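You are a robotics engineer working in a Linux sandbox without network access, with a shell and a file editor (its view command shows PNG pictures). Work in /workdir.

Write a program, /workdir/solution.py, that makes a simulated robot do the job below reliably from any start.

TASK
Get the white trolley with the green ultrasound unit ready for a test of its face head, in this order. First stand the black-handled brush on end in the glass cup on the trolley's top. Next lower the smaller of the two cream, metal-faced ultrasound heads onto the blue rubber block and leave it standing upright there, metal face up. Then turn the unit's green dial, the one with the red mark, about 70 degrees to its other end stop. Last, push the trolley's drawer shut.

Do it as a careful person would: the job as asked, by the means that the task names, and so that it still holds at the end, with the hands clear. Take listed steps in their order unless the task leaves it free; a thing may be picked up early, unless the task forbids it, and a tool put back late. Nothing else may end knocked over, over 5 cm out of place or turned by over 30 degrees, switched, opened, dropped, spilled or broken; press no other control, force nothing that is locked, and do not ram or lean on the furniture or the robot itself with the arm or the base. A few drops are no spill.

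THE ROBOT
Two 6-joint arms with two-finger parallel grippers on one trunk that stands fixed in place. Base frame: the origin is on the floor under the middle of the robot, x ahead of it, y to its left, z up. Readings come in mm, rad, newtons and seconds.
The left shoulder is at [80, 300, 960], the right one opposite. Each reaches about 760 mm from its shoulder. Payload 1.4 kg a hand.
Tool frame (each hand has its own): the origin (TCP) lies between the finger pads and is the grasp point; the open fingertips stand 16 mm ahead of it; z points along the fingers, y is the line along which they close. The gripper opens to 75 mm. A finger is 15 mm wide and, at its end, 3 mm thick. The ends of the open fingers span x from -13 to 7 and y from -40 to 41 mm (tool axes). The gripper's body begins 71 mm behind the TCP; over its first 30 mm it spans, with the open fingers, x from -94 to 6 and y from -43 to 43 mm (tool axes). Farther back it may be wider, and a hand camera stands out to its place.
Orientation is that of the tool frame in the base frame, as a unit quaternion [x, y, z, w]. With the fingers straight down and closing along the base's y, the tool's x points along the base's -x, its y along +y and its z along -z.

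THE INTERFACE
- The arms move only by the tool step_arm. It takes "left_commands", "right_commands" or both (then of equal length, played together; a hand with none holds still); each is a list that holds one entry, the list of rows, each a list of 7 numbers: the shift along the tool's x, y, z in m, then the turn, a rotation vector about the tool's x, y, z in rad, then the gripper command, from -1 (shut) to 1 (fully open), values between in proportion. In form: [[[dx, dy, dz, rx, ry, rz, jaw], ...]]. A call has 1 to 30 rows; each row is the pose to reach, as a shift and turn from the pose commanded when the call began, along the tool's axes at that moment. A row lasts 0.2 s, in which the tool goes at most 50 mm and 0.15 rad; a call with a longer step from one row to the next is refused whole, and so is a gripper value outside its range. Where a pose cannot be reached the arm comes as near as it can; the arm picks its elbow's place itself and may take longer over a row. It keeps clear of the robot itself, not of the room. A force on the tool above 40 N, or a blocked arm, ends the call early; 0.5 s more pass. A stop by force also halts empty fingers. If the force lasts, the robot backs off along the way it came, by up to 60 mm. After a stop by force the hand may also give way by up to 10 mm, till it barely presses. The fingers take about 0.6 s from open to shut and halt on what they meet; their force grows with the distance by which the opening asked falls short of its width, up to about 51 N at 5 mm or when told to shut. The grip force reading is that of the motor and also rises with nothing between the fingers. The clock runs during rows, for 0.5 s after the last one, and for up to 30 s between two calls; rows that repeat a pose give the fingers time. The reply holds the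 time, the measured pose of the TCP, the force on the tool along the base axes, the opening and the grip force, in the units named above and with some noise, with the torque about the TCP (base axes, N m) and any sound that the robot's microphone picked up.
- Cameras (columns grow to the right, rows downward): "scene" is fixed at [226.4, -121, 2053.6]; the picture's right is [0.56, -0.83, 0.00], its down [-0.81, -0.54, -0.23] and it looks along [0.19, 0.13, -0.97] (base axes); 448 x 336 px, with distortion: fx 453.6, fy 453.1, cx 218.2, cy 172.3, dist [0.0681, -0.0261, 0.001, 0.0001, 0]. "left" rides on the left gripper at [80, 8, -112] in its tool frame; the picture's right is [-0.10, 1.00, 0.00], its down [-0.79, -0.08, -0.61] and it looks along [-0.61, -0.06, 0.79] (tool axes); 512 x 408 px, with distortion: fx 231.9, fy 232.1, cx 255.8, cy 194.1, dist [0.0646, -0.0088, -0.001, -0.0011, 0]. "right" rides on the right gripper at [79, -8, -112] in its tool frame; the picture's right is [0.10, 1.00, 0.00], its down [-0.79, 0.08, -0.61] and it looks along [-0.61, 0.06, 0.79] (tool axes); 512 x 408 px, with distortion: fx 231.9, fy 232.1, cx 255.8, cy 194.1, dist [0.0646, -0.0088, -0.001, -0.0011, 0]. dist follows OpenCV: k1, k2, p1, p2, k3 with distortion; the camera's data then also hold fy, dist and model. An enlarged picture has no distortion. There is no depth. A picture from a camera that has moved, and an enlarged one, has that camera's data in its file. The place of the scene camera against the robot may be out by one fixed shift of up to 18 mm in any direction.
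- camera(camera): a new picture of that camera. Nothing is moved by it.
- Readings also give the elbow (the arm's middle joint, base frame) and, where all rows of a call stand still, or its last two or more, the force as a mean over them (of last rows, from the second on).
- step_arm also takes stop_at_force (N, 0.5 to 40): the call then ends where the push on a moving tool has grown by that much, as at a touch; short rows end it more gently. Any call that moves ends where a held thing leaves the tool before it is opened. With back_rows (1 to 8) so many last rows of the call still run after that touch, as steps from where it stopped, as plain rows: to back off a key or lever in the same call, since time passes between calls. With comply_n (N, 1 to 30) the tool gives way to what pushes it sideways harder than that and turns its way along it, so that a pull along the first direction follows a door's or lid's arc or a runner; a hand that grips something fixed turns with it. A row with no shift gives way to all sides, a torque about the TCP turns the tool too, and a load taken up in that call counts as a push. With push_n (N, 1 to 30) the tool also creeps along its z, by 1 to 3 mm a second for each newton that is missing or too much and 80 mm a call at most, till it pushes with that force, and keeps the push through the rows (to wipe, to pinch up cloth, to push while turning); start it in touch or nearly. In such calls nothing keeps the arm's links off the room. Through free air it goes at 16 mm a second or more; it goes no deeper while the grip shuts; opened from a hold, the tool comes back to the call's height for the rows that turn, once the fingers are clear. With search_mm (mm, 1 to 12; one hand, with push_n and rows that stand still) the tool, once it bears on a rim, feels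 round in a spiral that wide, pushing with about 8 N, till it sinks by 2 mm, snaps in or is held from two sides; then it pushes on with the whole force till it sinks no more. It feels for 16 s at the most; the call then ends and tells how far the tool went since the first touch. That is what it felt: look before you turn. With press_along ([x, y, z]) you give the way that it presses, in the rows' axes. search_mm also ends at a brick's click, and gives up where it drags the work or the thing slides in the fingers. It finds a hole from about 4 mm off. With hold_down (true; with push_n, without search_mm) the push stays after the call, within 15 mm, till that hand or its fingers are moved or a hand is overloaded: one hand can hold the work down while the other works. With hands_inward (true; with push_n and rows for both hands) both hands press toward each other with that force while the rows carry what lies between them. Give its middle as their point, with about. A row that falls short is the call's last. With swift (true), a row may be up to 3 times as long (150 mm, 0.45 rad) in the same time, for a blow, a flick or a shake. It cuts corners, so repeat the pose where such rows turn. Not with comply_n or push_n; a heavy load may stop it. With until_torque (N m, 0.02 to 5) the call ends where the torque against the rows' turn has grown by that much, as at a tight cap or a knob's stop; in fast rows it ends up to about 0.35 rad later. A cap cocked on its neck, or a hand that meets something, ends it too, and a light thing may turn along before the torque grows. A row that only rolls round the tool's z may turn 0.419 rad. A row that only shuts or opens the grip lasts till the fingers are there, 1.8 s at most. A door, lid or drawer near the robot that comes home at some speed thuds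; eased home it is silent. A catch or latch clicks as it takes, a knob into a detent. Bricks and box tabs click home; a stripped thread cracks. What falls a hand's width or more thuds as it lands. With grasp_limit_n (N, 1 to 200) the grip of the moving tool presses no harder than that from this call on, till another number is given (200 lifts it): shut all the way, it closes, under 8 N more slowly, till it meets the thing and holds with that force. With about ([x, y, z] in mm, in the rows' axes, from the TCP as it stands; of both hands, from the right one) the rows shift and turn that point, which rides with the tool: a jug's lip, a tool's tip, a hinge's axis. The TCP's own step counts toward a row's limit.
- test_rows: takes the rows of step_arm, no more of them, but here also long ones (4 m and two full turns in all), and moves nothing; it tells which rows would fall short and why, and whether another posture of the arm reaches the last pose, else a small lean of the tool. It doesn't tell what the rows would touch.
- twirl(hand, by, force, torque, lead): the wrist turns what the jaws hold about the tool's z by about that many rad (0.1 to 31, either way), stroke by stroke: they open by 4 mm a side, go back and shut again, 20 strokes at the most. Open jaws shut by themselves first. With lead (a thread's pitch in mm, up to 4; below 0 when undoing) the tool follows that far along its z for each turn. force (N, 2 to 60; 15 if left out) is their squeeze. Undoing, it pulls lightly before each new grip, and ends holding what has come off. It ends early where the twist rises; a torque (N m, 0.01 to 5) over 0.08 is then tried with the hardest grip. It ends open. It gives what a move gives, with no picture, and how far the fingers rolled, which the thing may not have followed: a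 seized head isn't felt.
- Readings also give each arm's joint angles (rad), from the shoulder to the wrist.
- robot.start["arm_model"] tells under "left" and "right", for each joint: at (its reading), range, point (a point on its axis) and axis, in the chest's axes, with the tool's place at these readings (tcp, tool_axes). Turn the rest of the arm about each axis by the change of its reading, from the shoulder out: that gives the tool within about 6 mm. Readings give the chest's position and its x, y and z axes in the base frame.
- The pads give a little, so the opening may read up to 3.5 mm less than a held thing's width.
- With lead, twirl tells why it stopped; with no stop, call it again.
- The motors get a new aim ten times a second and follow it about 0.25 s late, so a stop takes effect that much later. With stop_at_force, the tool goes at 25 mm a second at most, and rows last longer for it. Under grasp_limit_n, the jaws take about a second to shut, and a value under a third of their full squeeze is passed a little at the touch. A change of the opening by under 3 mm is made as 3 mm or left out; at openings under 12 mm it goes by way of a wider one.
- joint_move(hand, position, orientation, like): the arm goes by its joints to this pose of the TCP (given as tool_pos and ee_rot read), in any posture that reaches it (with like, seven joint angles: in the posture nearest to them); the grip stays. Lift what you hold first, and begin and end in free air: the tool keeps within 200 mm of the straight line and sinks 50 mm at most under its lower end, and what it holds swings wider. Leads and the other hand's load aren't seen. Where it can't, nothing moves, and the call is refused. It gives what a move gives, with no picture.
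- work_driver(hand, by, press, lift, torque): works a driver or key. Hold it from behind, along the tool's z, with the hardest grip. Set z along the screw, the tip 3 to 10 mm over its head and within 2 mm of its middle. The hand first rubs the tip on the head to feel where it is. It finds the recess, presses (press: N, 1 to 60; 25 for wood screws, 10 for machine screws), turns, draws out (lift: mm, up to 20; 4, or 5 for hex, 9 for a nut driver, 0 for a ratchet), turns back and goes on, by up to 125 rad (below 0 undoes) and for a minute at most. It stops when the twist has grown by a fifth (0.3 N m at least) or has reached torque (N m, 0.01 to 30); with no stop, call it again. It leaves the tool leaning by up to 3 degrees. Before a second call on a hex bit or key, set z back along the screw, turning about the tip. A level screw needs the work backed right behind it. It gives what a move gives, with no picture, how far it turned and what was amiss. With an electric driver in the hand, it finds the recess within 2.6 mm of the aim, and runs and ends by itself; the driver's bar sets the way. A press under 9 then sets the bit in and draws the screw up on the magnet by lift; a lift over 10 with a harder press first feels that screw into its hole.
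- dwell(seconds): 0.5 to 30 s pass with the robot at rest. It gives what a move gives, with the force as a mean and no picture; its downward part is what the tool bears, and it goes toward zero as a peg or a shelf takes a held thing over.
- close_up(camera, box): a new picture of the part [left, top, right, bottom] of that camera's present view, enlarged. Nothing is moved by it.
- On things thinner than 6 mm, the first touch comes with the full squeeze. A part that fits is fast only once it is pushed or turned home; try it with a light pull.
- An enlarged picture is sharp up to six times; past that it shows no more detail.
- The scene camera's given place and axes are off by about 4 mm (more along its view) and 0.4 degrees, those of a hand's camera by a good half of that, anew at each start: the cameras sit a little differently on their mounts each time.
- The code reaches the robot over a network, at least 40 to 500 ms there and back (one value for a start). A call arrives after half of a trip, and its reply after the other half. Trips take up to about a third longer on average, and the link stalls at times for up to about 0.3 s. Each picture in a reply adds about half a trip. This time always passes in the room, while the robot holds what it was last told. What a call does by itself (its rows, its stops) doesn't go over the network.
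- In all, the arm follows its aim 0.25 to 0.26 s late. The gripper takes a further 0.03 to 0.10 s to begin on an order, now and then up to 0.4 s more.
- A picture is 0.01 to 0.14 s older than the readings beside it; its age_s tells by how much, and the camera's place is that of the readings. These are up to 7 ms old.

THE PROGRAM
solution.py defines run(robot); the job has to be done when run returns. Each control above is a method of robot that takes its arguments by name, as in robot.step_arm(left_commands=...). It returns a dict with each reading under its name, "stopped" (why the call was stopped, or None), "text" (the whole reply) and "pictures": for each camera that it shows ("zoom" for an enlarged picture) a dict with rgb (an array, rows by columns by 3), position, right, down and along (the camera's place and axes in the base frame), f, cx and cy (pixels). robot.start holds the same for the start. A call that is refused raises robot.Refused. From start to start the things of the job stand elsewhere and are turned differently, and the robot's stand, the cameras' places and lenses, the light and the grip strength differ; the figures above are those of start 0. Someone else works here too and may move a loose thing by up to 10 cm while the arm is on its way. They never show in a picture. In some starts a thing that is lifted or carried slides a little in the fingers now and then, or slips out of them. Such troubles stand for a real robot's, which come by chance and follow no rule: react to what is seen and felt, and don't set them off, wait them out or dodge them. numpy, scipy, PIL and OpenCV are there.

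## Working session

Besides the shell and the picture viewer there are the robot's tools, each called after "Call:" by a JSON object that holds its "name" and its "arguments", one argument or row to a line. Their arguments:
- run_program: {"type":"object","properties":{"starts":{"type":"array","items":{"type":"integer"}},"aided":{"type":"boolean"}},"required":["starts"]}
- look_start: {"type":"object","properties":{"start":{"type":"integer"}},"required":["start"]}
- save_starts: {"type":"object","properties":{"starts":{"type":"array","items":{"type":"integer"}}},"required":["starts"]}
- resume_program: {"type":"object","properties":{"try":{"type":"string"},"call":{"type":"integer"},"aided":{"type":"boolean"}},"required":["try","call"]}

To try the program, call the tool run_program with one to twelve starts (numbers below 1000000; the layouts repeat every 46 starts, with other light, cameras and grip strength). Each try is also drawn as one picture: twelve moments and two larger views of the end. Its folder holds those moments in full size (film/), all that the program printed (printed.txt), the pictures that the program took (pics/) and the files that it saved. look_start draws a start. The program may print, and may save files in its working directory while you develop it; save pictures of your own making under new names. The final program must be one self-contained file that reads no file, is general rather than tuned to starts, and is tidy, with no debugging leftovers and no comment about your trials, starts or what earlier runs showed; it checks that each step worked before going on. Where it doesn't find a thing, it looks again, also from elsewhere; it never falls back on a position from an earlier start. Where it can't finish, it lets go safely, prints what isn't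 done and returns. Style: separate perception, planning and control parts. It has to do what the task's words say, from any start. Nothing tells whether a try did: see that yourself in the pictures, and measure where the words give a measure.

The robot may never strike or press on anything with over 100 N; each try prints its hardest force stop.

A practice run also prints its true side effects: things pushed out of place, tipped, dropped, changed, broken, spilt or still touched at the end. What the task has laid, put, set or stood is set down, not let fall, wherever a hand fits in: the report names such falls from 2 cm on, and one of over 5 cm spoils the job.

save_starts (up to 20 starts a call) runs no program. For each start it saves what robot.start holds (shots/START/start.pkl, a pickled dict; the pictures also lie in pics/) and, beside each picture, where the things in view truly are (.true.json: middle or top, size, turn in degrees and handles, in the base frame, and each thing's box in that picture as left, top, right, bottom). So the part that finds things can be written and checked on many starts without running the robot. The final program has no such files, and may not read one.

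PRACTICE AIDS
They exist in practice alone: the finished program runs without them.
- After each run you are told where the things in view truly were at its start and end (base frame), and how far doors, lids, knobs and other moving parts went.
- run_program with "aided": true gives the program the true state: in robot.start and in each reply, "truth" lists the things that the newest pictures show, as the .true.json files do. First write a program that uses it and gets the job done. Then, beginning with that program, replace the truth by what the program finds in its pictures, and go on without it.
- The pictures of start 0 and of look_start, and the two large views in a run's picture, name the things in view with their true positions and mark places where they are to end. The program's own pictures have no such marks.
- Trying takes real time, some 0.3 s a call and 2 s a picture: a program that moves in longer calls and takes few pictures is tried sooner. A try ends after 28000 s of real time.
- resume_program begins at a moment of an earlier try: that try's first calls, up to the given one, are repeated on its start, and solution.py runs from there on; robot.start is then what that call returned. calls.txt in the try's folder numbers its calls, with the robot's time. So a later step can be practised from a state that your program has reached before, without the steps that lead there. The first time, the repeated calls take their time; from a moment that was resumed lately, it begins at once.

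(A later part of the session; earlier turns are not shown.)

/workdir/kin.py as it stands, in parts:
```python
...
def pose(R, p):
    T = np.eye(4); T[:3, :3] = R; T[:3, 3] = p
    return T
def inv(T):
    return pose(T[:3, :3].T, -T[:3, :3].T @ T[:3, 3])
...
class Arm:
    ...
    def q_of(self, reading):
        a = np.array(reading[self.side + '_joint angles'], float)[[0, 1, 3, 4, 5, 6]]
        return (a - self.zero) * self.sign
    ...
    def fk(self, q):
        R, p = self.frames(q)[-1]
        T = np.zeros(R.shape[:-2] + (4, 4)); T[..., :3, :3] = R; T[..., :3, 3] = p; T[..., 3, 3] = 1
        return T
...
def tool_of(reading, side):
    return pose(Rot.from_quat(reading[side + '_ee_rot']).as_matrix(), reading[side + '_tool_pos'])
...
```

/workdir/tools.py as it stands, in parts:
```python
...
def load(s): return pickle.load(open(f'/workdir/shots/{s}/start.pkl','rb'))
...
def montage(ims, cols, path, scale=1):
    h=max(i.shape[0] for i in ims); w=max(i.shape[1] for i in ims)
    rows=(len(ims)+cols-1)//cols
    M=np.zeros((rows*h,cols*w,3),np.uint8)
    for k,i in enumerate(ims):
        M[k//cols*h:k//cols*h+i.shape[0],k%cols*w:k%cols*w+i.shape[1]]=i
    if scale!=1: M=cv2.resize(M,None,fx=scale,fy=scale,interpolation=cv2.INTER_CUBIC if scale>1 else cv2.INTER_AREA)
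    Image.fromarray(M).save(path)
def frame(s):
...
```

```bash
cd /workdir; python3 -c "
from tools import *; from kin import *
np.set_printoptions(precision=2,suppress=True,linewidth=200)
r=pickle.load(open('runs/007_start0/rec.pkl','rb'))
montage([x[1]['cam']['pictures'][x[0]]['rgb'] for x in r[1:7]+r[23:29]],4,'tmp/a.png',0.9)
montage([r[25][1]['cam']['pictures']['right']['rgb'],r[25][1]['zoom']['pictures']['zoom']['rgb']],2,'tmp/b.png',1.6)
print(r[1][1]['cam'].keys(), r[1][1]['move'].keys())
for side in ('left','right'):
  a=Arm(side); prev=None
  for sd,x in r[1:14]+r[23:36]:
    if sd!=side: continue
    q=a.q_of(x['move']); 
    if prev is not None: print(np.sign(x['qc']-prev).astype(int), np.degrees(q-x['qc']), np.array(x['move'][side+'_tool_pos'])-a.fk(x['qc'])[:3,3], x['move'][side+'_mean force'], np.round(x['cam']['pictures'][side]['position']-x['zoom']['pictures']['zoom']['position'],1))
    prev=x['qc']
"
```

```text
dict_keys(['stopped', 'text', 'taken', 'truth', 'pictures']) dict_keys(['stopped', 'text', 'time', 'left_tool_pos', 'left_ee_rot', 'left_wrist_force', 'left_mean force', 'left_torque', 'left_grip_width', 'left_finger_force', 'left_joint angles', 'left_elbow', 'right_tool_pos', 'right_ee_rot', 'right_wrist_force', 'right_mean force', 'right_torque', 'right_grip_width', 'right_finger_force', 'right_joint angles', 'right_elbow', "left joints allow a turn about the tool's z of", 'chest position', 'chest axes', 'truth', 'pictures'])
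[-1  1 -1 -1 -1 -1] [ 0.27 -0.71  0.81  0.16  0.28  0.7 ] [-2.94  3.63 -0.3 ] [-2.91, 4.53, -1.19] [0. 0. 0.]
[-1 -1  1 -1 -1  1] [ 0.39  0.58 -0.52  0.35  0.71 -0.12] [ 1.   -0.66 -0.28] [2.91, -2.37, 0.91] [0. 0. 0.]
[ 1  1 -1 -1  1 -1] [-0.21  0.14  0.61  0.56 -0.45  0.45] [-3.72  2.96 -7.48] [-0.39, -0.87, -1.69] [0. 0. 0.]
[ 1  1 -1  1 -1  1] [-0.17 -0.49  0.53 -0.21  0.6  -0.13] [-3.01 -0.76  0.02] [-3.15, 1.89, -2.14] [0. 0. 0.]
[ 1 -1  1 -1  1 -1] [-0.19  0.4  -0.38  0.41 -0.37  0.24] [-0.23 -0.62 -0.43] [2.23, -2.33, 2.48] [0. 0. 0.]
[-1  1 -1  1 -1  1] [ 0.08 -0.5   0.72 -0.56  0.51 -0.34] [-1.49 -0.19 -0.82] [-2.33, 3.86, -1.89] [0. 0. 0.]
[ 1 -1  1 -1  1 -1] [-0.17  0.51 -0.37  0.32 -0.33  0.42] [-0.18 -0.2  -1.66] [0.86, -2.35, 0.21] [0. 0. 0.]
[ 1 -1  1 -1  1  1] [-0.45  0.42 -0.46  0.25 -0.78 -0.41] [ 0.37 -1.33 -0.55] [3.34, -3.88, 1.47] [0. 0. 0.]
[ 1  1 -1  1  1 -1] [-0.17 -0.54  1.15 -0.91 -0.36  0.49] [-1.51  0.92 -2.22] [-3.83, 2.23, -3.0] [0. 0. 0.]
[ 1 -1  1  1  1  1] [ 0.04  0.57 -0.76  0.18 -0.28 -0.03] [ 2.53 -0.68  0.3 ] [1.47, -1.56, 1.04] [0. 0. 0.]
[-1 -1 -1 -1  1 -1] [ 0.06  0.47  0.44  0.49 -0.01  0.12] [-2.22  1.73 -6.3 ] [0.72, 1.23, -2.62] [0. 0. 0.]
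[ 1 -1  1 -1  1  1] [-0.69 -0.07 -0.34  0.31 -0.99 -0.65] [-0.41 -1.09  0.58] [1.41, -1.78, 1.97] [0. 0. 0.]
[-1  1  1 -1 -1 -1] [ 0.34 -0.51 -0.64  0.62  0.53  0.45] [1.96 1.51 4.75] [-0.33, 0.32, 1.78] [ 0.  -0.1  0. ]
[ 1 -1 -1  1  1  1] [-0.29  0.34  0.46 -0.06 -0.28 -0.46] [-0.63 -2.06 -3.88] [1.93, 0.41, -0.58] [0. 0. 0.]
[-1  1 -1 -1 -1  1] [-0.04 -0.58  0.58 -0.1   0.24 -0.46] [-2.3  -0.82  0.3 ] [-5.72, -0.78, -2.35] [0. 0. 0.]
[ 1 -1  1 -1  1  1] [-0.25  0.57 -0.66  0.84 -0.4  -0.38] [ 0.57 -0.84 -1.35] [4.2, 0.29, 1.54] [0. 0. 0.]
[ 1  1  1 -1 -1 -1] [-0.23 -0.54 -0.04 -0.36  0.52  0.66] [ 2.77 -0.39  2.76] [1.54, -0.12, 1.24] [0. 0. 0.]
[-1 -1 -1  1  1 -1] [ 0.09  0.71  0.57 -0.29 -0.3   0.25] [-3.27  1.33 -5.45] [0.14, 0.74, -2.69] [0. 0. 0.]
[ 1  1 -1  1  1 -1] [-0.36 -0.57  0.47 -0.33 -0.72  0.18] [-0.83 -1.72  0.81] [-4.41, -4.1, -3.6] [0. 0. 0.]
[-1  1  1 -1 -1 -1] [ 0.19 -0.66 -0.17  0.03  0.35  0.52] [0.82 0.75 5.91] [0.1, 0.64, 1.94] [0. 0. 0.]
[ 1  1 -1  1  1  1] [-0.28 -0.24  0.24  0.11 -0.59 -0.31] [-1.17 -1.59  0.04] [-0.17, -0.86, -0.61] [0. 0. 0.]
[-1 -1  1 -1 -1  1] [ 0.04  0.65 -0.63  0.34  0.36 -0.32] [ 0.99 -0.25 -0.88] [3.09, 2.64, 1.33] [0. 0. 0.]
[ 1  1 -1  1  1  1] [-0.47 -0.71  0.67 -0.44 -0.29 -0.69] [ 0.5  -2.91  1.99] [-5.2, -4.62, -3.33] [0. 0. 0.]
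[-1 -1  1 -1 -1  1] [ 0.26  0.4  -0.38  0.42  0.46 -0.13] [-0.38  1.18 -1.64] [3.67, 1.84, 0.89] [0. 0. 0.]
```

View /workdir/tmp/a.png

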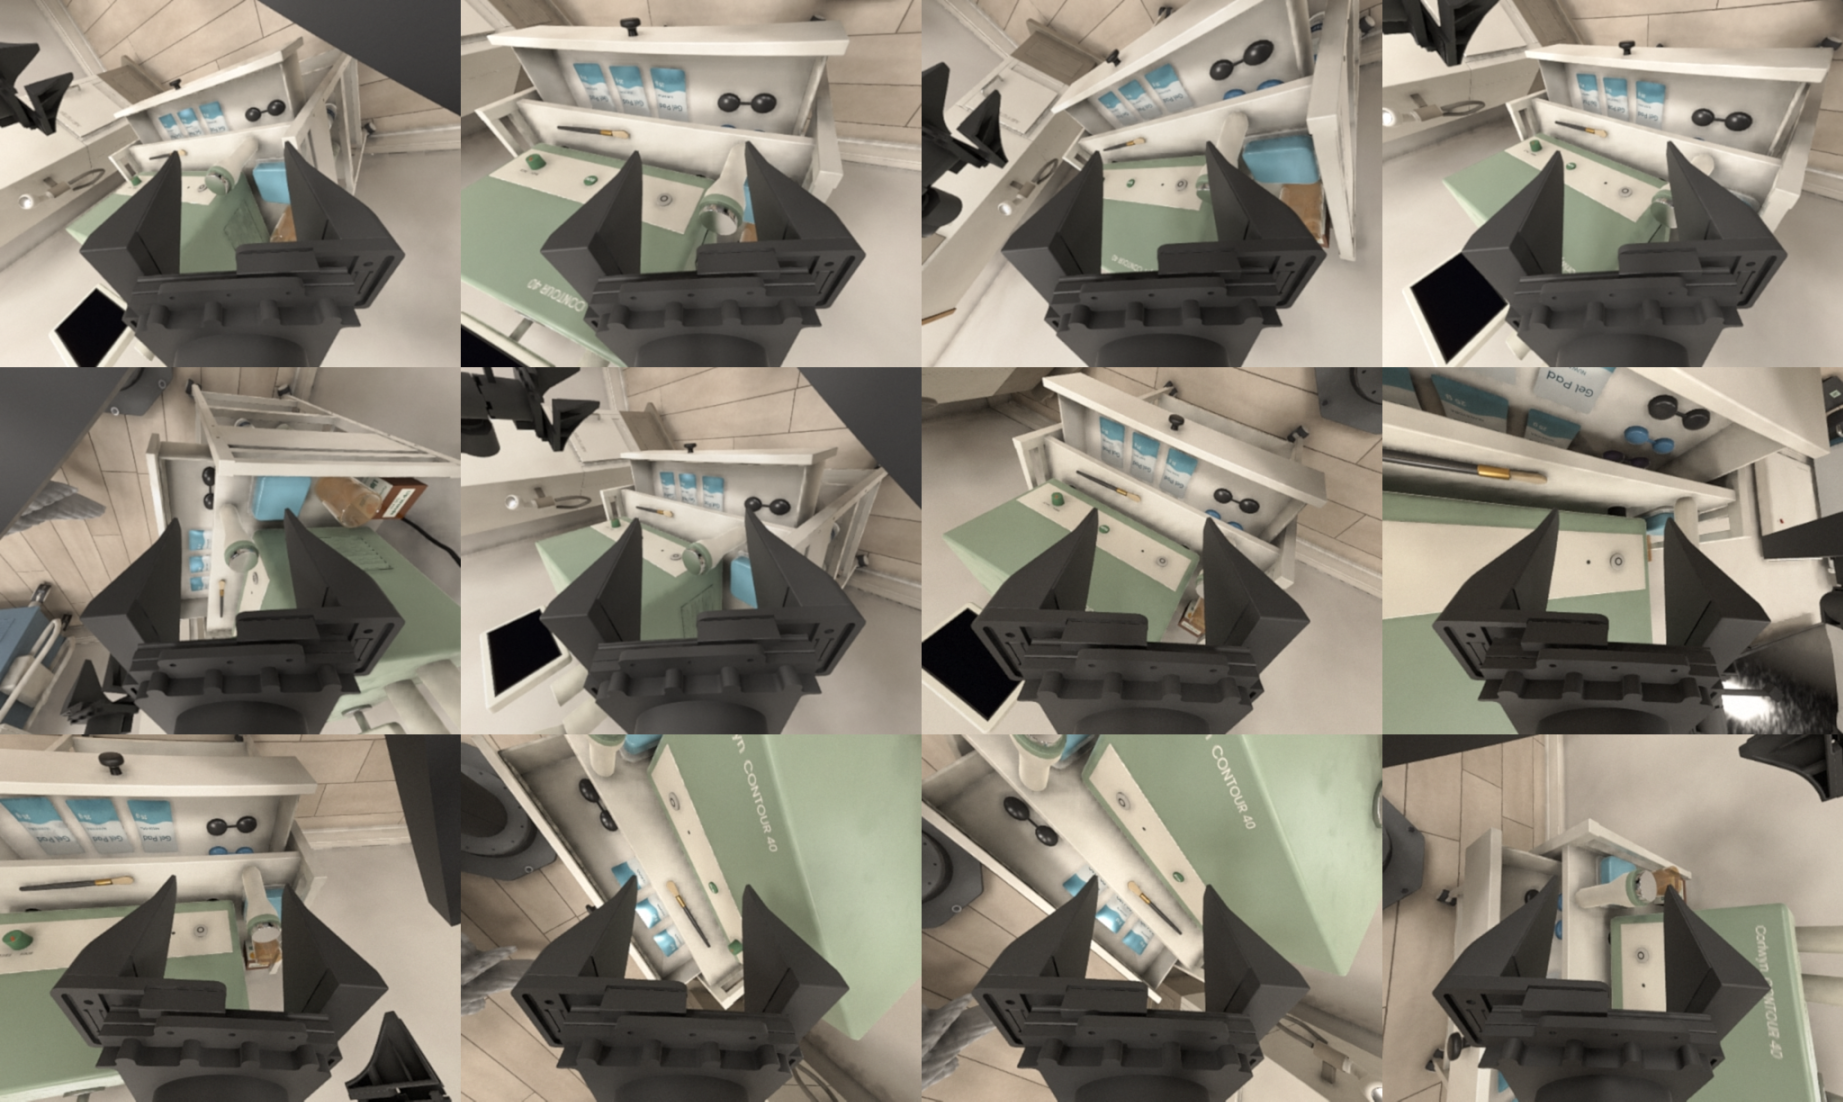

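View /workdir/tmp/b.png

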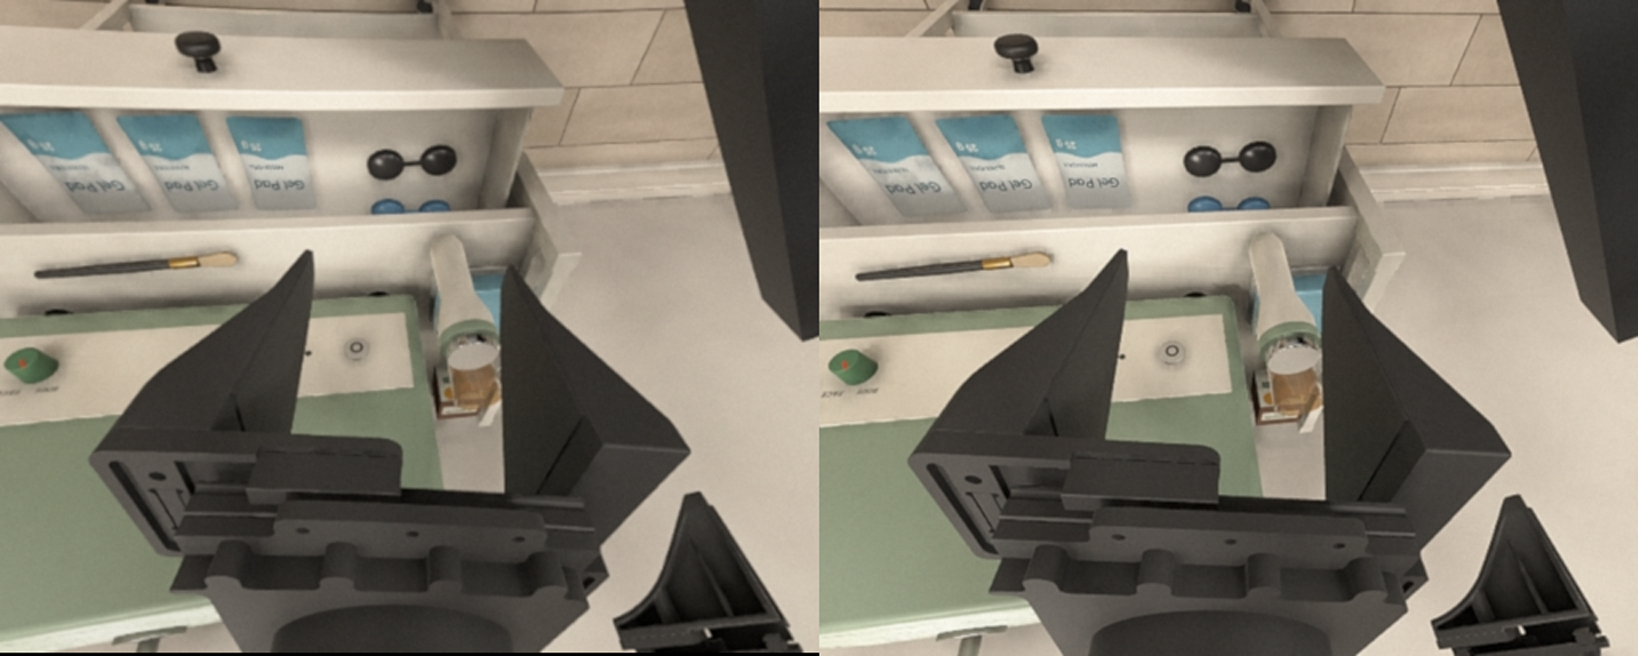

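```bash
cd /workdir; cat > vis0.py <<'E'
import numpy as np, cv2
from kin import *
class Picture:
    def __init__(self, p):
        self.rgb = p['rgb']; self.f = p['f']; self.c = np.array([p['cx'], p['cy']])
        self.given = pose(Rot.from_matrix(np.stack([p['right'], p['down'], p['along']], 1)).as_matrix(), p['position'])
        l = np.log(cv2.GaussianBlur(self.rgb.astype(np.float32), (0, 0), 0.7) + 12)
        self.feat = np.dstack([l.mean(2), l[..., 1] - (l[..., 0] + l[..., 2]) / 2, l[..., 2] - l[..., 0], np.zeros(l.shape[:2], np.float32)])
    def project(self, C, P):
        d = (P - C[:3, 3]) @ C[:3, :3]
        return d[..., :2] / np.maximum(d[..., 2:], 1.) * self.f + self.c
    def sample(self, uv):
        sh = uv.shape[:-1]; uv = uv.reshape(-1, 2).astype(np.float32); n = len(uv)
        uv = np.concatenate([uv, np.zeros((-n % 512, 2), np.float32)]).reshape(-1, 512, 2)
        return cv2.remap(self.feat, uv, None, cv2.INTER_LINEAR, borderValue=(0, 0, 0, 1)).reshape(-1, 4)[:n].reshape(sh + (4,))
    def hide(self, C, hulls):
        m = np.zeros(self.rgb.shape[:2], np.uint8)
        for h in hulls:
            cv2.fillConvexPoly(m, cv2.convexHull(np.clip(self.project(C, np.array(h, float)), -3000, 3000).astype(np.int32)), 1)
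        self.feat[..., 3] = np.maximum(self.feat[..., 3], cv2.dilate(m, np.ones((7, 7))))
def hand_hulls(w):
    H = [[(x, y, z) for x in (-94, 14) for y in (-46, 46) for z in (-58, -100)]]
    for k in (-1, 1):
        H.append([(x, k * (w / 2 + t), z) for x, t, z in ((6, 0, 16), (6, 3, 16), (-8, 0, 16), (-8, 3, 16), (15, 0, -55), (15, 30, -50), (-90, 0, -50), (-90, 30, -50), (10, 22, -25))])
    return H
def box_outline(box, r, eye, step):
    lo, hi = np.array(box[::2], float) + r, np.array(box[1::2], float) - r
    out = []
    for k in range(3):
        i, j = (k + 1) % 3, (k + 2) % 3
        n = int((hi[k] - lo[k]) / step)
        if n < 1: continue
        for si in (-1, 1):
            for sj in (-1, 1):
                c = np.array([hi[i] if si > 0 else lo[i], hi[j] if sj > 0 else lo[j]])
                e = eye[[i, j]] - c; d = np.hypot(*e)
                for turn in (-1, 1):
                    a = np.arctan2(e[1], e[0]) + turn * np.arccos(min(r / d, 1))
                    m = np.array([np.cos(a), np.sin(a)])
                    if m[0] * si >= 0 and m[1] * sj > 0:
                        S = np.zeros((n, 3, 3)); S[:, 0, k] = lo[k] + (np.arange(n) + .5) * (hi[k] - lo[k]) / n
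                        S[:, 0, [i, j]] = c + r * m; S[:, 1, k] = 1; S[:, 2, [i, j]] = m
                        out.append(S)
    return np.concatenate(out) if out else np.zeros((0, 3, 3))
def blocked(P, eye, boxes):
    B = np.array(boxes, float); d = (eye - P)[:, None]; d = np.where(np.abs(d) < 1e-9, 1e-9, d)
    t0, t1 = (B[:, ::2] - P[:, None]) / d, (B[:, 1::2] - P[:, None]) / d
    a, b = np.minimum(t0, t1).max(-1), np.maximum(t0, t1).min(-1)
    return ((a < b) & (b > 0) & (a < 1)).any(1)
PARTS = dict(unit=[-160, 250, 61, 321, 780, 1030], panel=[-145, 235, 59, 61, 816, 901], screen=[23, 218, 230, 231, 1081, 1181], top=[-277, 277, -15, 379, 748, 765],
             drawer=[-276, 276, -121.5, -109.5, 637.5, 743.5], railL=[-298, -283, 0, 364, 798, 822], railR=[283, 298, 0, 364, 798, 822])
RAD = dict(unit=10, panel=0, screen=0, top=1, drawer=1, railL=1, railR=1)
CON = dict(unit=(0, 8, 0), panel=(1.0, -5, 0), screen=(-0.8, 0, 0), top=(3, 0, 0), drawer=(3, 0, 0), railL=(3, 0, 0), railR=(3, 0, 0))
def landmarks(eye, names, step=8, parts=PARTS, rad=RAD):
    S, W, I = [], [], []
    occ = [np.array(parts[k]) + [5, -5] * 3 for k in ('unit', 'top', 'drawer', 'railL', 'railR')] + [[15, 226, 233, 255, 1072, 1190]]
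    for n in names:
        s = box_outline(parts[n], rad[n], eye, step)
        if n == 'top': s = s[s[:, 0, 1] < 0]; s = s[np.abs(s[:, 1, 0]) > 0]
        if n == 'drawer': s = s[s[:, 0, 2] > 700]
        s = s[~blocked(s[:, 0], eye, occ)]
        S.append(s); W.append(np.tile(CON[n], (len(s), 1))); I += [n] * len(s)
    return np.concatenate(S), np.concatenate(W), np.array(I)
def normals(pic, C, S):
    uv = pic.project(C, S[:, 0]); t = pic.project(C, S[:, 0] + S[:, 1]) - uv; o = pic.project(C, S[:, 0] + S[:, 2]) - uv
    n = np.stack([t[:, 1], -t[:, 0]], 1); n /= np.linalg.norm(n, axis=1, keepdims=True) + 1e-9
    return uv, n * np.sign((n * o).sum(1, keepdims=True)), np.linalg.norm(t, axis=1)
def search(pic, uv, n, W, reach):
    k = np.arange(-reach - 3, reach + 4); t = np.stack([-n[:, 1], n[:, 0]], 1)
    F = np.mean([pic.sample(uv[:, None] + k[:, None] * n[:, None] + j * t[:, None]) for j in (-1.5, 0, 1.5)], 0)
    g = (F[..., :3] * W[:, None]).sum(-1)
    r = (g[:, :-4] + g[:, 1:-3] - g[:, 3:-1] - g[:, 4:]) / 2
    hid = F[..., 3]; r[(hid[:, :-4] + hid[:, 2:-2] + hid[:, 4:]) > 0.01] = np.nan
    mid = r[:, 1:-1]; peak = (mid >= r[:, :-2]) & (mid > r[:, 2:])
    s = np.where(peak, np.minimum(mid, 0.8 + 0.1 * mid) * np.exp(-0.5 * (k[3:-3] / reach) ** 2), 0)
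    i = s.argmax(1); j = np.arange(len(i)); a, b, c = r[j, i], r[j, i + 1], r[j, i + 2]
    ok = s[j, i] > 0
    with np.errstate(all='ignore'):
        off = np.where(ok, i - reach + 0.5 * (a - c) / (a - 2 * b + c), 0)
    return off, np.where(ok, np.clip((b - 0.2) / 0.4, 0, 1), 0), ~np.isnan(r[:, reach + 1])
def nudge(C, x):
    return pose(Rot.from_rotvec(x[:3]).as_matrix() @ C[:3, :3], C[:3, 3] + x[3:])
def jac(pic, C, P, n):
    d = (P - C[:3, 3]) @ C[:3, :3]; z = d[:, 2:]
    g = pic.f / z * np.c_[n, -(n * d[:, :2]).sum(1, keepdims=True) / z] @ C[:3, :3].T
    return np.c_[np.cross(g, P - C[:3, 3]), -g]
def fit_camera(pic, C0, sig, names, reaches=(40, 28, 20, 14, 9, 6, 4, 3), **kw):
    x = np.zeros(6); H0 = np.diag(1 / np.array(sig) ** 2)
    for reach in reaches:
        C = nudge(C0, x); S, W, I = landmarks(C[:3, 3], names, **kw)
        uv, n, sc = normals(pic, C, S)
        keep = ((S[:, 0] - C[:3, 3]) @ C[:3, 2] > 30) & (np.abs(uv - 230) < 330).all(1) & (sc > 1e-3)
        S, W, I, uv, n, sc = S[keep], W[keep], I[keep], uv[keep], n[keep], sc[keep]
        off, w, seen = search(pic, uv, n, W, reach)
        w = w * np.minimum(sc * 8 / 6, 1)
        J = jac(pic, C, S[:, 0], n); d = np.zeros(6)
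        for s in np.geomspace(reach / 2, max(reach / 6, 0.6), 6):
            ww = w / (1 + ((off - J @ d) / s) ** 2) ** 2 / (2.5 * s) ** 2
            H = J.T @ (J * ww[:, None]); d = np.linalg.solve(H + H0, J.T @ (ww * off) - H0 @ x)
        x += d
    e = off - J @ d; good = (w > 0.1) & (np.abs(e) < 1.2)
    return nudge(C0, x), H, dict(S=S, I=I, e=e, w=w, good=good, seen=seen, n=n, uv=uv + n * off[:, None])
E
cat > t1.py <<'E'
from tools import *; from vis0 import *
import sys
np.set_printoptions(precision=2,suppress=True,linewidth=200)
out={}; ims=[]
for s in (0,2,19):
    rec=pickle.load(open(f'runs/007_start{s}/rec.pkl','rb')); F=frame(s)
    for i,(side,x) in enumerate(rec[1:]):
        pic=Picture(x['zoom']['pictures']['zoom']); T=tool_of(x['move'],side)
        pic.hide(inv(T)@pic.given,hand_hulls(75))
        C0=inv(F)@pic.given
        C,H,d=fit_camera(pic,C0,[.05]*3+[12]*3,['unit','panel','screen'])
        C,H,d=fit_camera(pic,C,[.05]*3+[12]*3,['unit','panel','screen','top','drawer'],reaches=(6,4,3))
        sd=np.sqrt(np.diag(np.linalg.inv(H+np.eye(6)*1e-6)))
        out[s,i]=(side,x,pic,C,H,d)
        if s==0 and i%2==0: print(s,i,side,np.degrees(Rot.from_matrix(C[:3,:3]@C0[:3,:3].T).as_rotvec()),C[:3,3]-C0[:3,3],d['good'].sum(),d['seen'].sum(),np.degrees(sd[:3]),sd[3:])
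        im=(pic.rgb*(1-0.3*pic.feat[...,3:])).astype(np.uint8); im=cv2.resize(im,None,fx=1.2,fy=1.2)
        for p,g in zip(pic.project(C,d['S'][:,0]),d['good']): cv2.circle(im,(int(p[0]*1.2*8),int(p[1]*1.2*8)),10,(0,0,255) if g else (255,0,0),-1,cv2.LINE_AA,3)
        ims.append(im[:400])
pickle.dump(out,open('fits.pkl','wb'))
montage(ims[0:44:5],3,'tmp/a.png')
E
time python3 t1.py
```

```text
0 0 left [0.36 0.09 0.78] [-0.59  1.14  3.45] 33 313 [4.14 3.75 1.87] [26.7  28.84 16.23]
0 2 left [ 1.45 -1.87 -3.21] [-7.63 -3.05  4.88] 227 243 [1.88 0.57 0.33] [4.43 7.43 8.81]
0 4 left [ 0.16 -1.71 -4.02] [ 1.55  1.34 -2.75] 69 150 [0.69 0.84 0.58] [6.36 4.   4.62]
0 6 left [-0.16 -1.51 -4.01] [-2.66  2.19  1.61] 208 278 [0.7  0.66 0.26] [3.99 4.28 3.13]
0 8 left [ 1.03 -1.9  -3.63] [-6.6   0.31  4.71] 138 179 [5.02 1.02 0.28] [ 8.37 26.32 14.05]
0 10 left [ 1.62 -1.05 -4.36] [ 0.8   4.75 -1.11] 93 170 [4.31 2.73 0.49] [24.72 25.72  7.24]
0 12 left [ 2.93 -1.94 -2.47] [-1.75 -0.61  6.53] 164 303 [1.44 1.36 0.23] [11.01  7.69 13.24]
0 14 left [0.24 0.71 1.14] [-3.01  5.32  3.46] 62 363 [0.6  0.97 0.61] [5.26 5.11 5.53]
0 16 left [ 0.56  0.05 -2.48] [-2.65 -3.91 -0.29] 42 323 [2.35 4.07 1.62] [ 8.18 17.12 58.06]
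0 18 left [ 0.55 -1.84 -3.72] [-4.77  0.5   5.58] 201 220 [1.08 0.71 0.24] [4.81 6.58 5.06]
0 20 left [ 2.51  0.74 -3.05] [0.07 4.09 0.34] 87 358 [2.33 2.66 0.31] [19.52 15.97 31.1 ]
0 22 right [ 2.12  2.96 -6.24] [-5.18 -9.06 -7.32] 273 356 [0.25 0.28 0.2 ] [2.43 1.34 2.18]
0 24 right [ 0.79 -2.07 -0.89] [ 4.32 -3.01  5.75] 36 242 [4.38 1.49 1.09] [11.08 19.58 23.32]
0 26 right [-1.13  4.8  -5.06] [10.79  5.11 10.13] 187 257 [0.36 0.8  0.29] [4.8  2.49 0.95]
0 28 right [ 0.01  4.7  -5.74] [-3.36 -2.7   1.13] 152 197 [0.57 0.23 0.23] [1.77 1.82 3.41]
0 30 right [-0.6   0.52 -0.98] [ 0.77 -0.94 -8.27] 23 165 [0.42 2.46 1.22] [14.86  3.4   5.85]
0 32 right [ 0.01  3.65 -5.89] [-2.79  7.57  8.92] 194 231 [0.25 0.3  0.37] [2.69 1.36 1.52]
0 34 right [-1.99  4.76 -4.9 ] [ 8.15  6.77 10.5 ] 174 223 [0.4  0.73 0.3 ] [4.01 2.52 0.87]
0 36 right [ 1.24  5.16 -5.76] [-13.36  -8.04  -4.15] 178 226 [0.44 0.19 0.22] [1.99 0.76 2.91]
0 38 right [-0.47  5.69 -2.73] [ 1.78  9.2  -2.14] 142 183 [0.63 0.43 1.68] [12.9   6.19  5.15]
0 40 right [-0.11  0.46 -2.11] [4.19 1.8  1.4 ] 33 180 [3.   0.54 1.43] [10.94  4.5  19.1 ]
0 42 right [-0.42  2.1  -1.31] [ 0.14 -1.34 -0.49] 29 228 [5.63 0.9  1.18] [19.54 21.94 25.88]
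real	0m10.578s
user	0m8.355s
sys	0m2.253s
```

View /workdir/tmp/a.png

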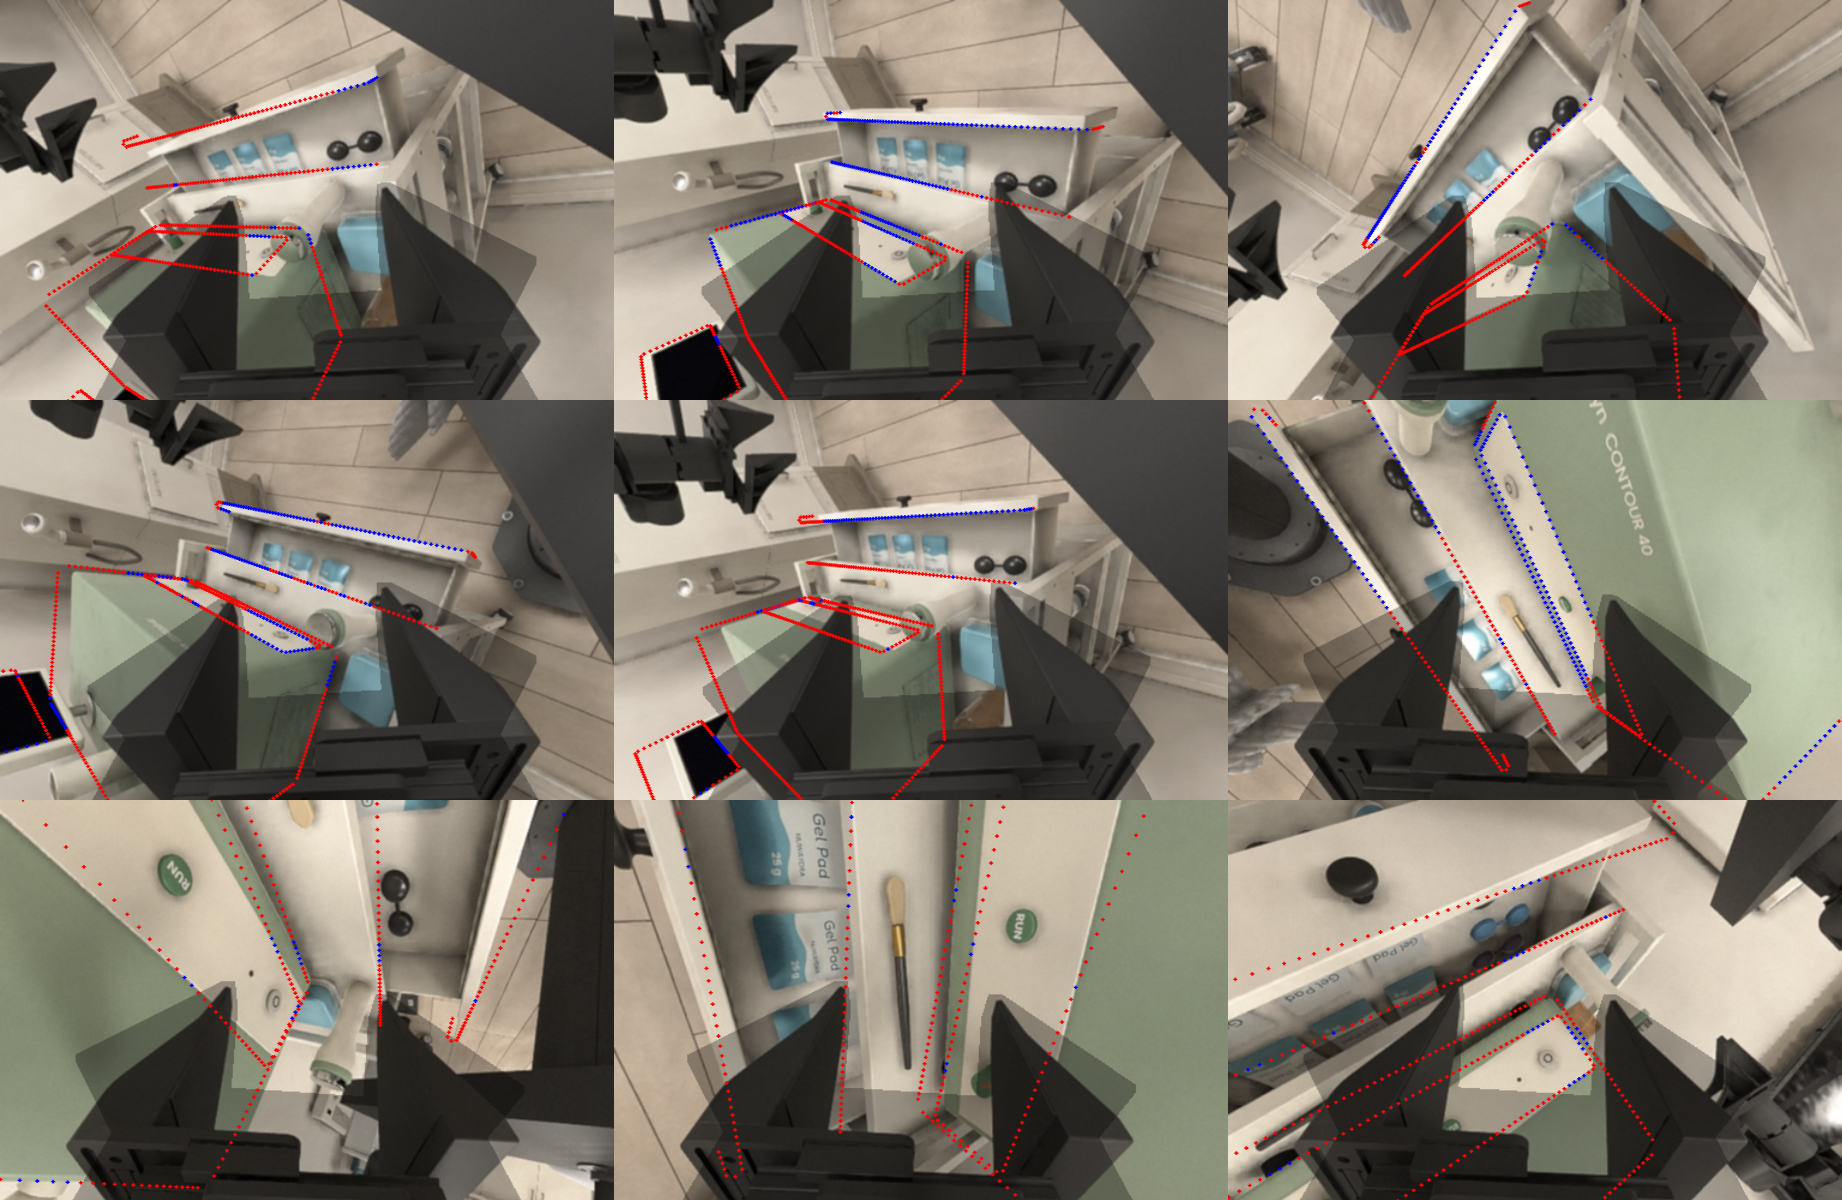

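```bash
cd /workdir; python3 - <<'E'
s=open('vis0.py').read()
a=s.index('def hand_hulls'); b=s.index('def box_outline')
s=s[:a]+'''def hand_hulls(w):
    H = [[(x, y, z) for x in (-94, 8) for y in (-46, 46) for z in (-74, -100)]]
    for k in (-1, 1):
        H.append([(x, k * (w / 2 + t), z) for x, t, z in ((6, 0, 16), (6, 3, 16), (-8, 0, 16), (-8, 3, 16), (7, 0, -72), (7, 26, -68), (-90, 0, -62), (-90, 26, -62), (6, 20, -45))])
    return H
'''+s[b:]
s+='''
def coarse_turn(pic, C, names, span=0.17):
    S, W, I = landmarks(C[:3, 3], names, step=12)
    uv, n, sc = normals(pic, C, S)
    keep = ((S[:, 0] - C[:3, 3]) @ C[:3, 2] > 30) & (np.abs(uv - 230) < 330).all(1) & (sc > 1e-3)
    S, W, uv, n, sc = S[keep], W[keep], uv[keep], n[keep], sc[keep]
    g = np.arange(-span, span + 1e-6, 0.017); X = np.stack(np.meshgrid(g, g, g), -1).reshape(-1, 3); X = X[np.linalg.norm(X, axis=1) <= span]
    d = (S[:, 0] - C[:3, 3]) @ (Rot.from_rotvec(X).as_matrix() @ C[:3, :3]).astype(np.float32)
    uv = d[..., :2] / np.maximum(d[..., 2:], 1) * pic.f + pic.c
    a, b = pic.sample(uv - 3.5 * n), pic.sample(uv + 3.5 * n)
    r = np.clip(((a - b)[..., :3] * W).sum(-1) - 0.15, -0.15, 0.6) * (a[..., 3] + b[..., 3] < 0.01)
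    s = r @ np.minimum(sc * 12 / 6, 1.5)
    return nudge(C, np.r_[X[s.argmax()], 0, 0, 0])
'''
s=s.replace("/ (2.5 * s) ** 2","/ (1.2 + s) ** 2")
open('vis0.py','w').write(s)
s=open('t1.py').read()
s=s.replace("C,H,d=fit_camera(pic,C0,[.05]*3+[12]*3,['unit','panel','screen'])","C=coarse_turn(pic,C0,['unit','panel','screen']); C,H,d=fit_camera(pic,C,[.05]*3+[12]*3,['unit','panel','screen'],reaches=(14,10,7,5,4))")
open('t1.py','w').write(s)
E
time python3 t1.py
```

```text
0 0 left [ 3.08 -1.92 -3.31] [-6.56 -5.85  2.75] 217 308 [0.76 1.34 0.3 ] [8.22 5.35 7.76]
0 2 left [ 2.21 -2.13 -3.35] [-9.41 -5.51  0.6 ] 226 245 [2.07 0.6  0.35] [4.81 8.08 9.48]
0 4 left [ 0.25 -1.93 -4.52] [-2.87  2.44 -2.05] 140 264 [0.56 0.84 0.31] [4.4  3.56 4.42]
0 6 left [-0.22 -1.63 -4.02] [-3.04  2.72  0.93] 258 357 [0.79 0.69 0.27] [4.11 4.93 3.59]
0 8 left [ 0.75 -2.46 -3.79] [-6.23  2.49  3.52] 168 205 [1.77 0.75 0.26] [5.88 9.31 5.45]
0 10 left [ 2.66 -1.71 -4.2 ] [-4.99 -1.23 -0.24] 117 186 [2.68 1.42 0.25] [12.54 15.26  7.19]
0 12 left [ 4.97 -3.51 -2.53] [-17.14 -10.54  -8.6 ] 229 334 [0.31 0.5  0.26] [2.71 2.46 4.33]
0 14 left [ 4.15 -3.04 -2.51] [-13.23 -10.56  -3.08] 300 473 [0.24 0.32 0.16] [1.63 1.66 2.45]
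0 16 left [ 3.4  -3.17 -2.93] [-13.63  -9.06  -1.27] 283 375 [0.3  0.39 0.18] [1.85 1.98 3.82]
0 18 left [ 0.94 -2.17 -3.82] [-6.93 -1.47  3.14] 212 227 [1.24 0.7  0.26] [4.96 7.57 5.32]
0 20 left [ 5.07 -2.36 -2.92] [-13.68 -14.42  -0.16] 255 383 [0.37 0.73 0.29] [3.69 3.68 6.17]
0 22 right [ 2.04  2.75 -6.36] [-6.35 -8.2  -7.43] 298 374 [0.28 0.33 0.24] [2.69 1.6  2.26]
0 24 right [-1.03  2.75 -6.93] [-9.65 -7.54  0.1 ] 198 244 [1.06 0.33 0.25] [2.43 4.71 5.28]
0 26 right [-1.91  5.14 -4.89] [12.25 12.6   6.18] 215 257 [0.54 0.58 0.18] [3.43 3.76 1.18]
0 28 right [ 0.11  4.55 -5.85] [-4.23 -2.94  0.64] 185 239 [0.67 0.26 0.28] [2.18 2.04 3.97]
0 30 right [-4.    4.18 -5.32] [-10.85 -10.77  -5.48] 109 179 [0.25 0.28 0.33] [3.38 1.05 0.96]
0 32 right [ 0.18  3.9  -5.75] [-1.46  6.88  8.1 ] 231 274 [0.28 0.32 0.36] [2.66 1.48 1.57]
0 34 right [-1.88  4.84 -4.78] [ 8.8   6.13 10.35] 202 267 [0.39 0.79 0.28] [4.2  2.49 0.98]
0 36 right [ 1.54  5.36 -5.58] [-12.06  -7.37  -6.81] 207 253 [0.54 0.18 0.22] [1.92 0.77 3.36]
0 38 right [-0.58  5.51 -3.44] [-3.27  6.73 -0.63] 160 225 [0.64 0.26 1.11] [9.6  3.86 4.74]
0 40 right [-1.98  4.92 -4.53] [-7.32 -7.09  2.34] 173 202 [0.38 0.23 0.39] [3.62 0.77 2.31]
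0 42 right [ 0.69  3.1  -7.15] [-4.9  -7.98 -2.2 ] 204 259 [0.9  0.22 0.16] [2.36 3.69 3.76]
real	0m19.087s
user	0m27.553s
sys	0m2.199s
```

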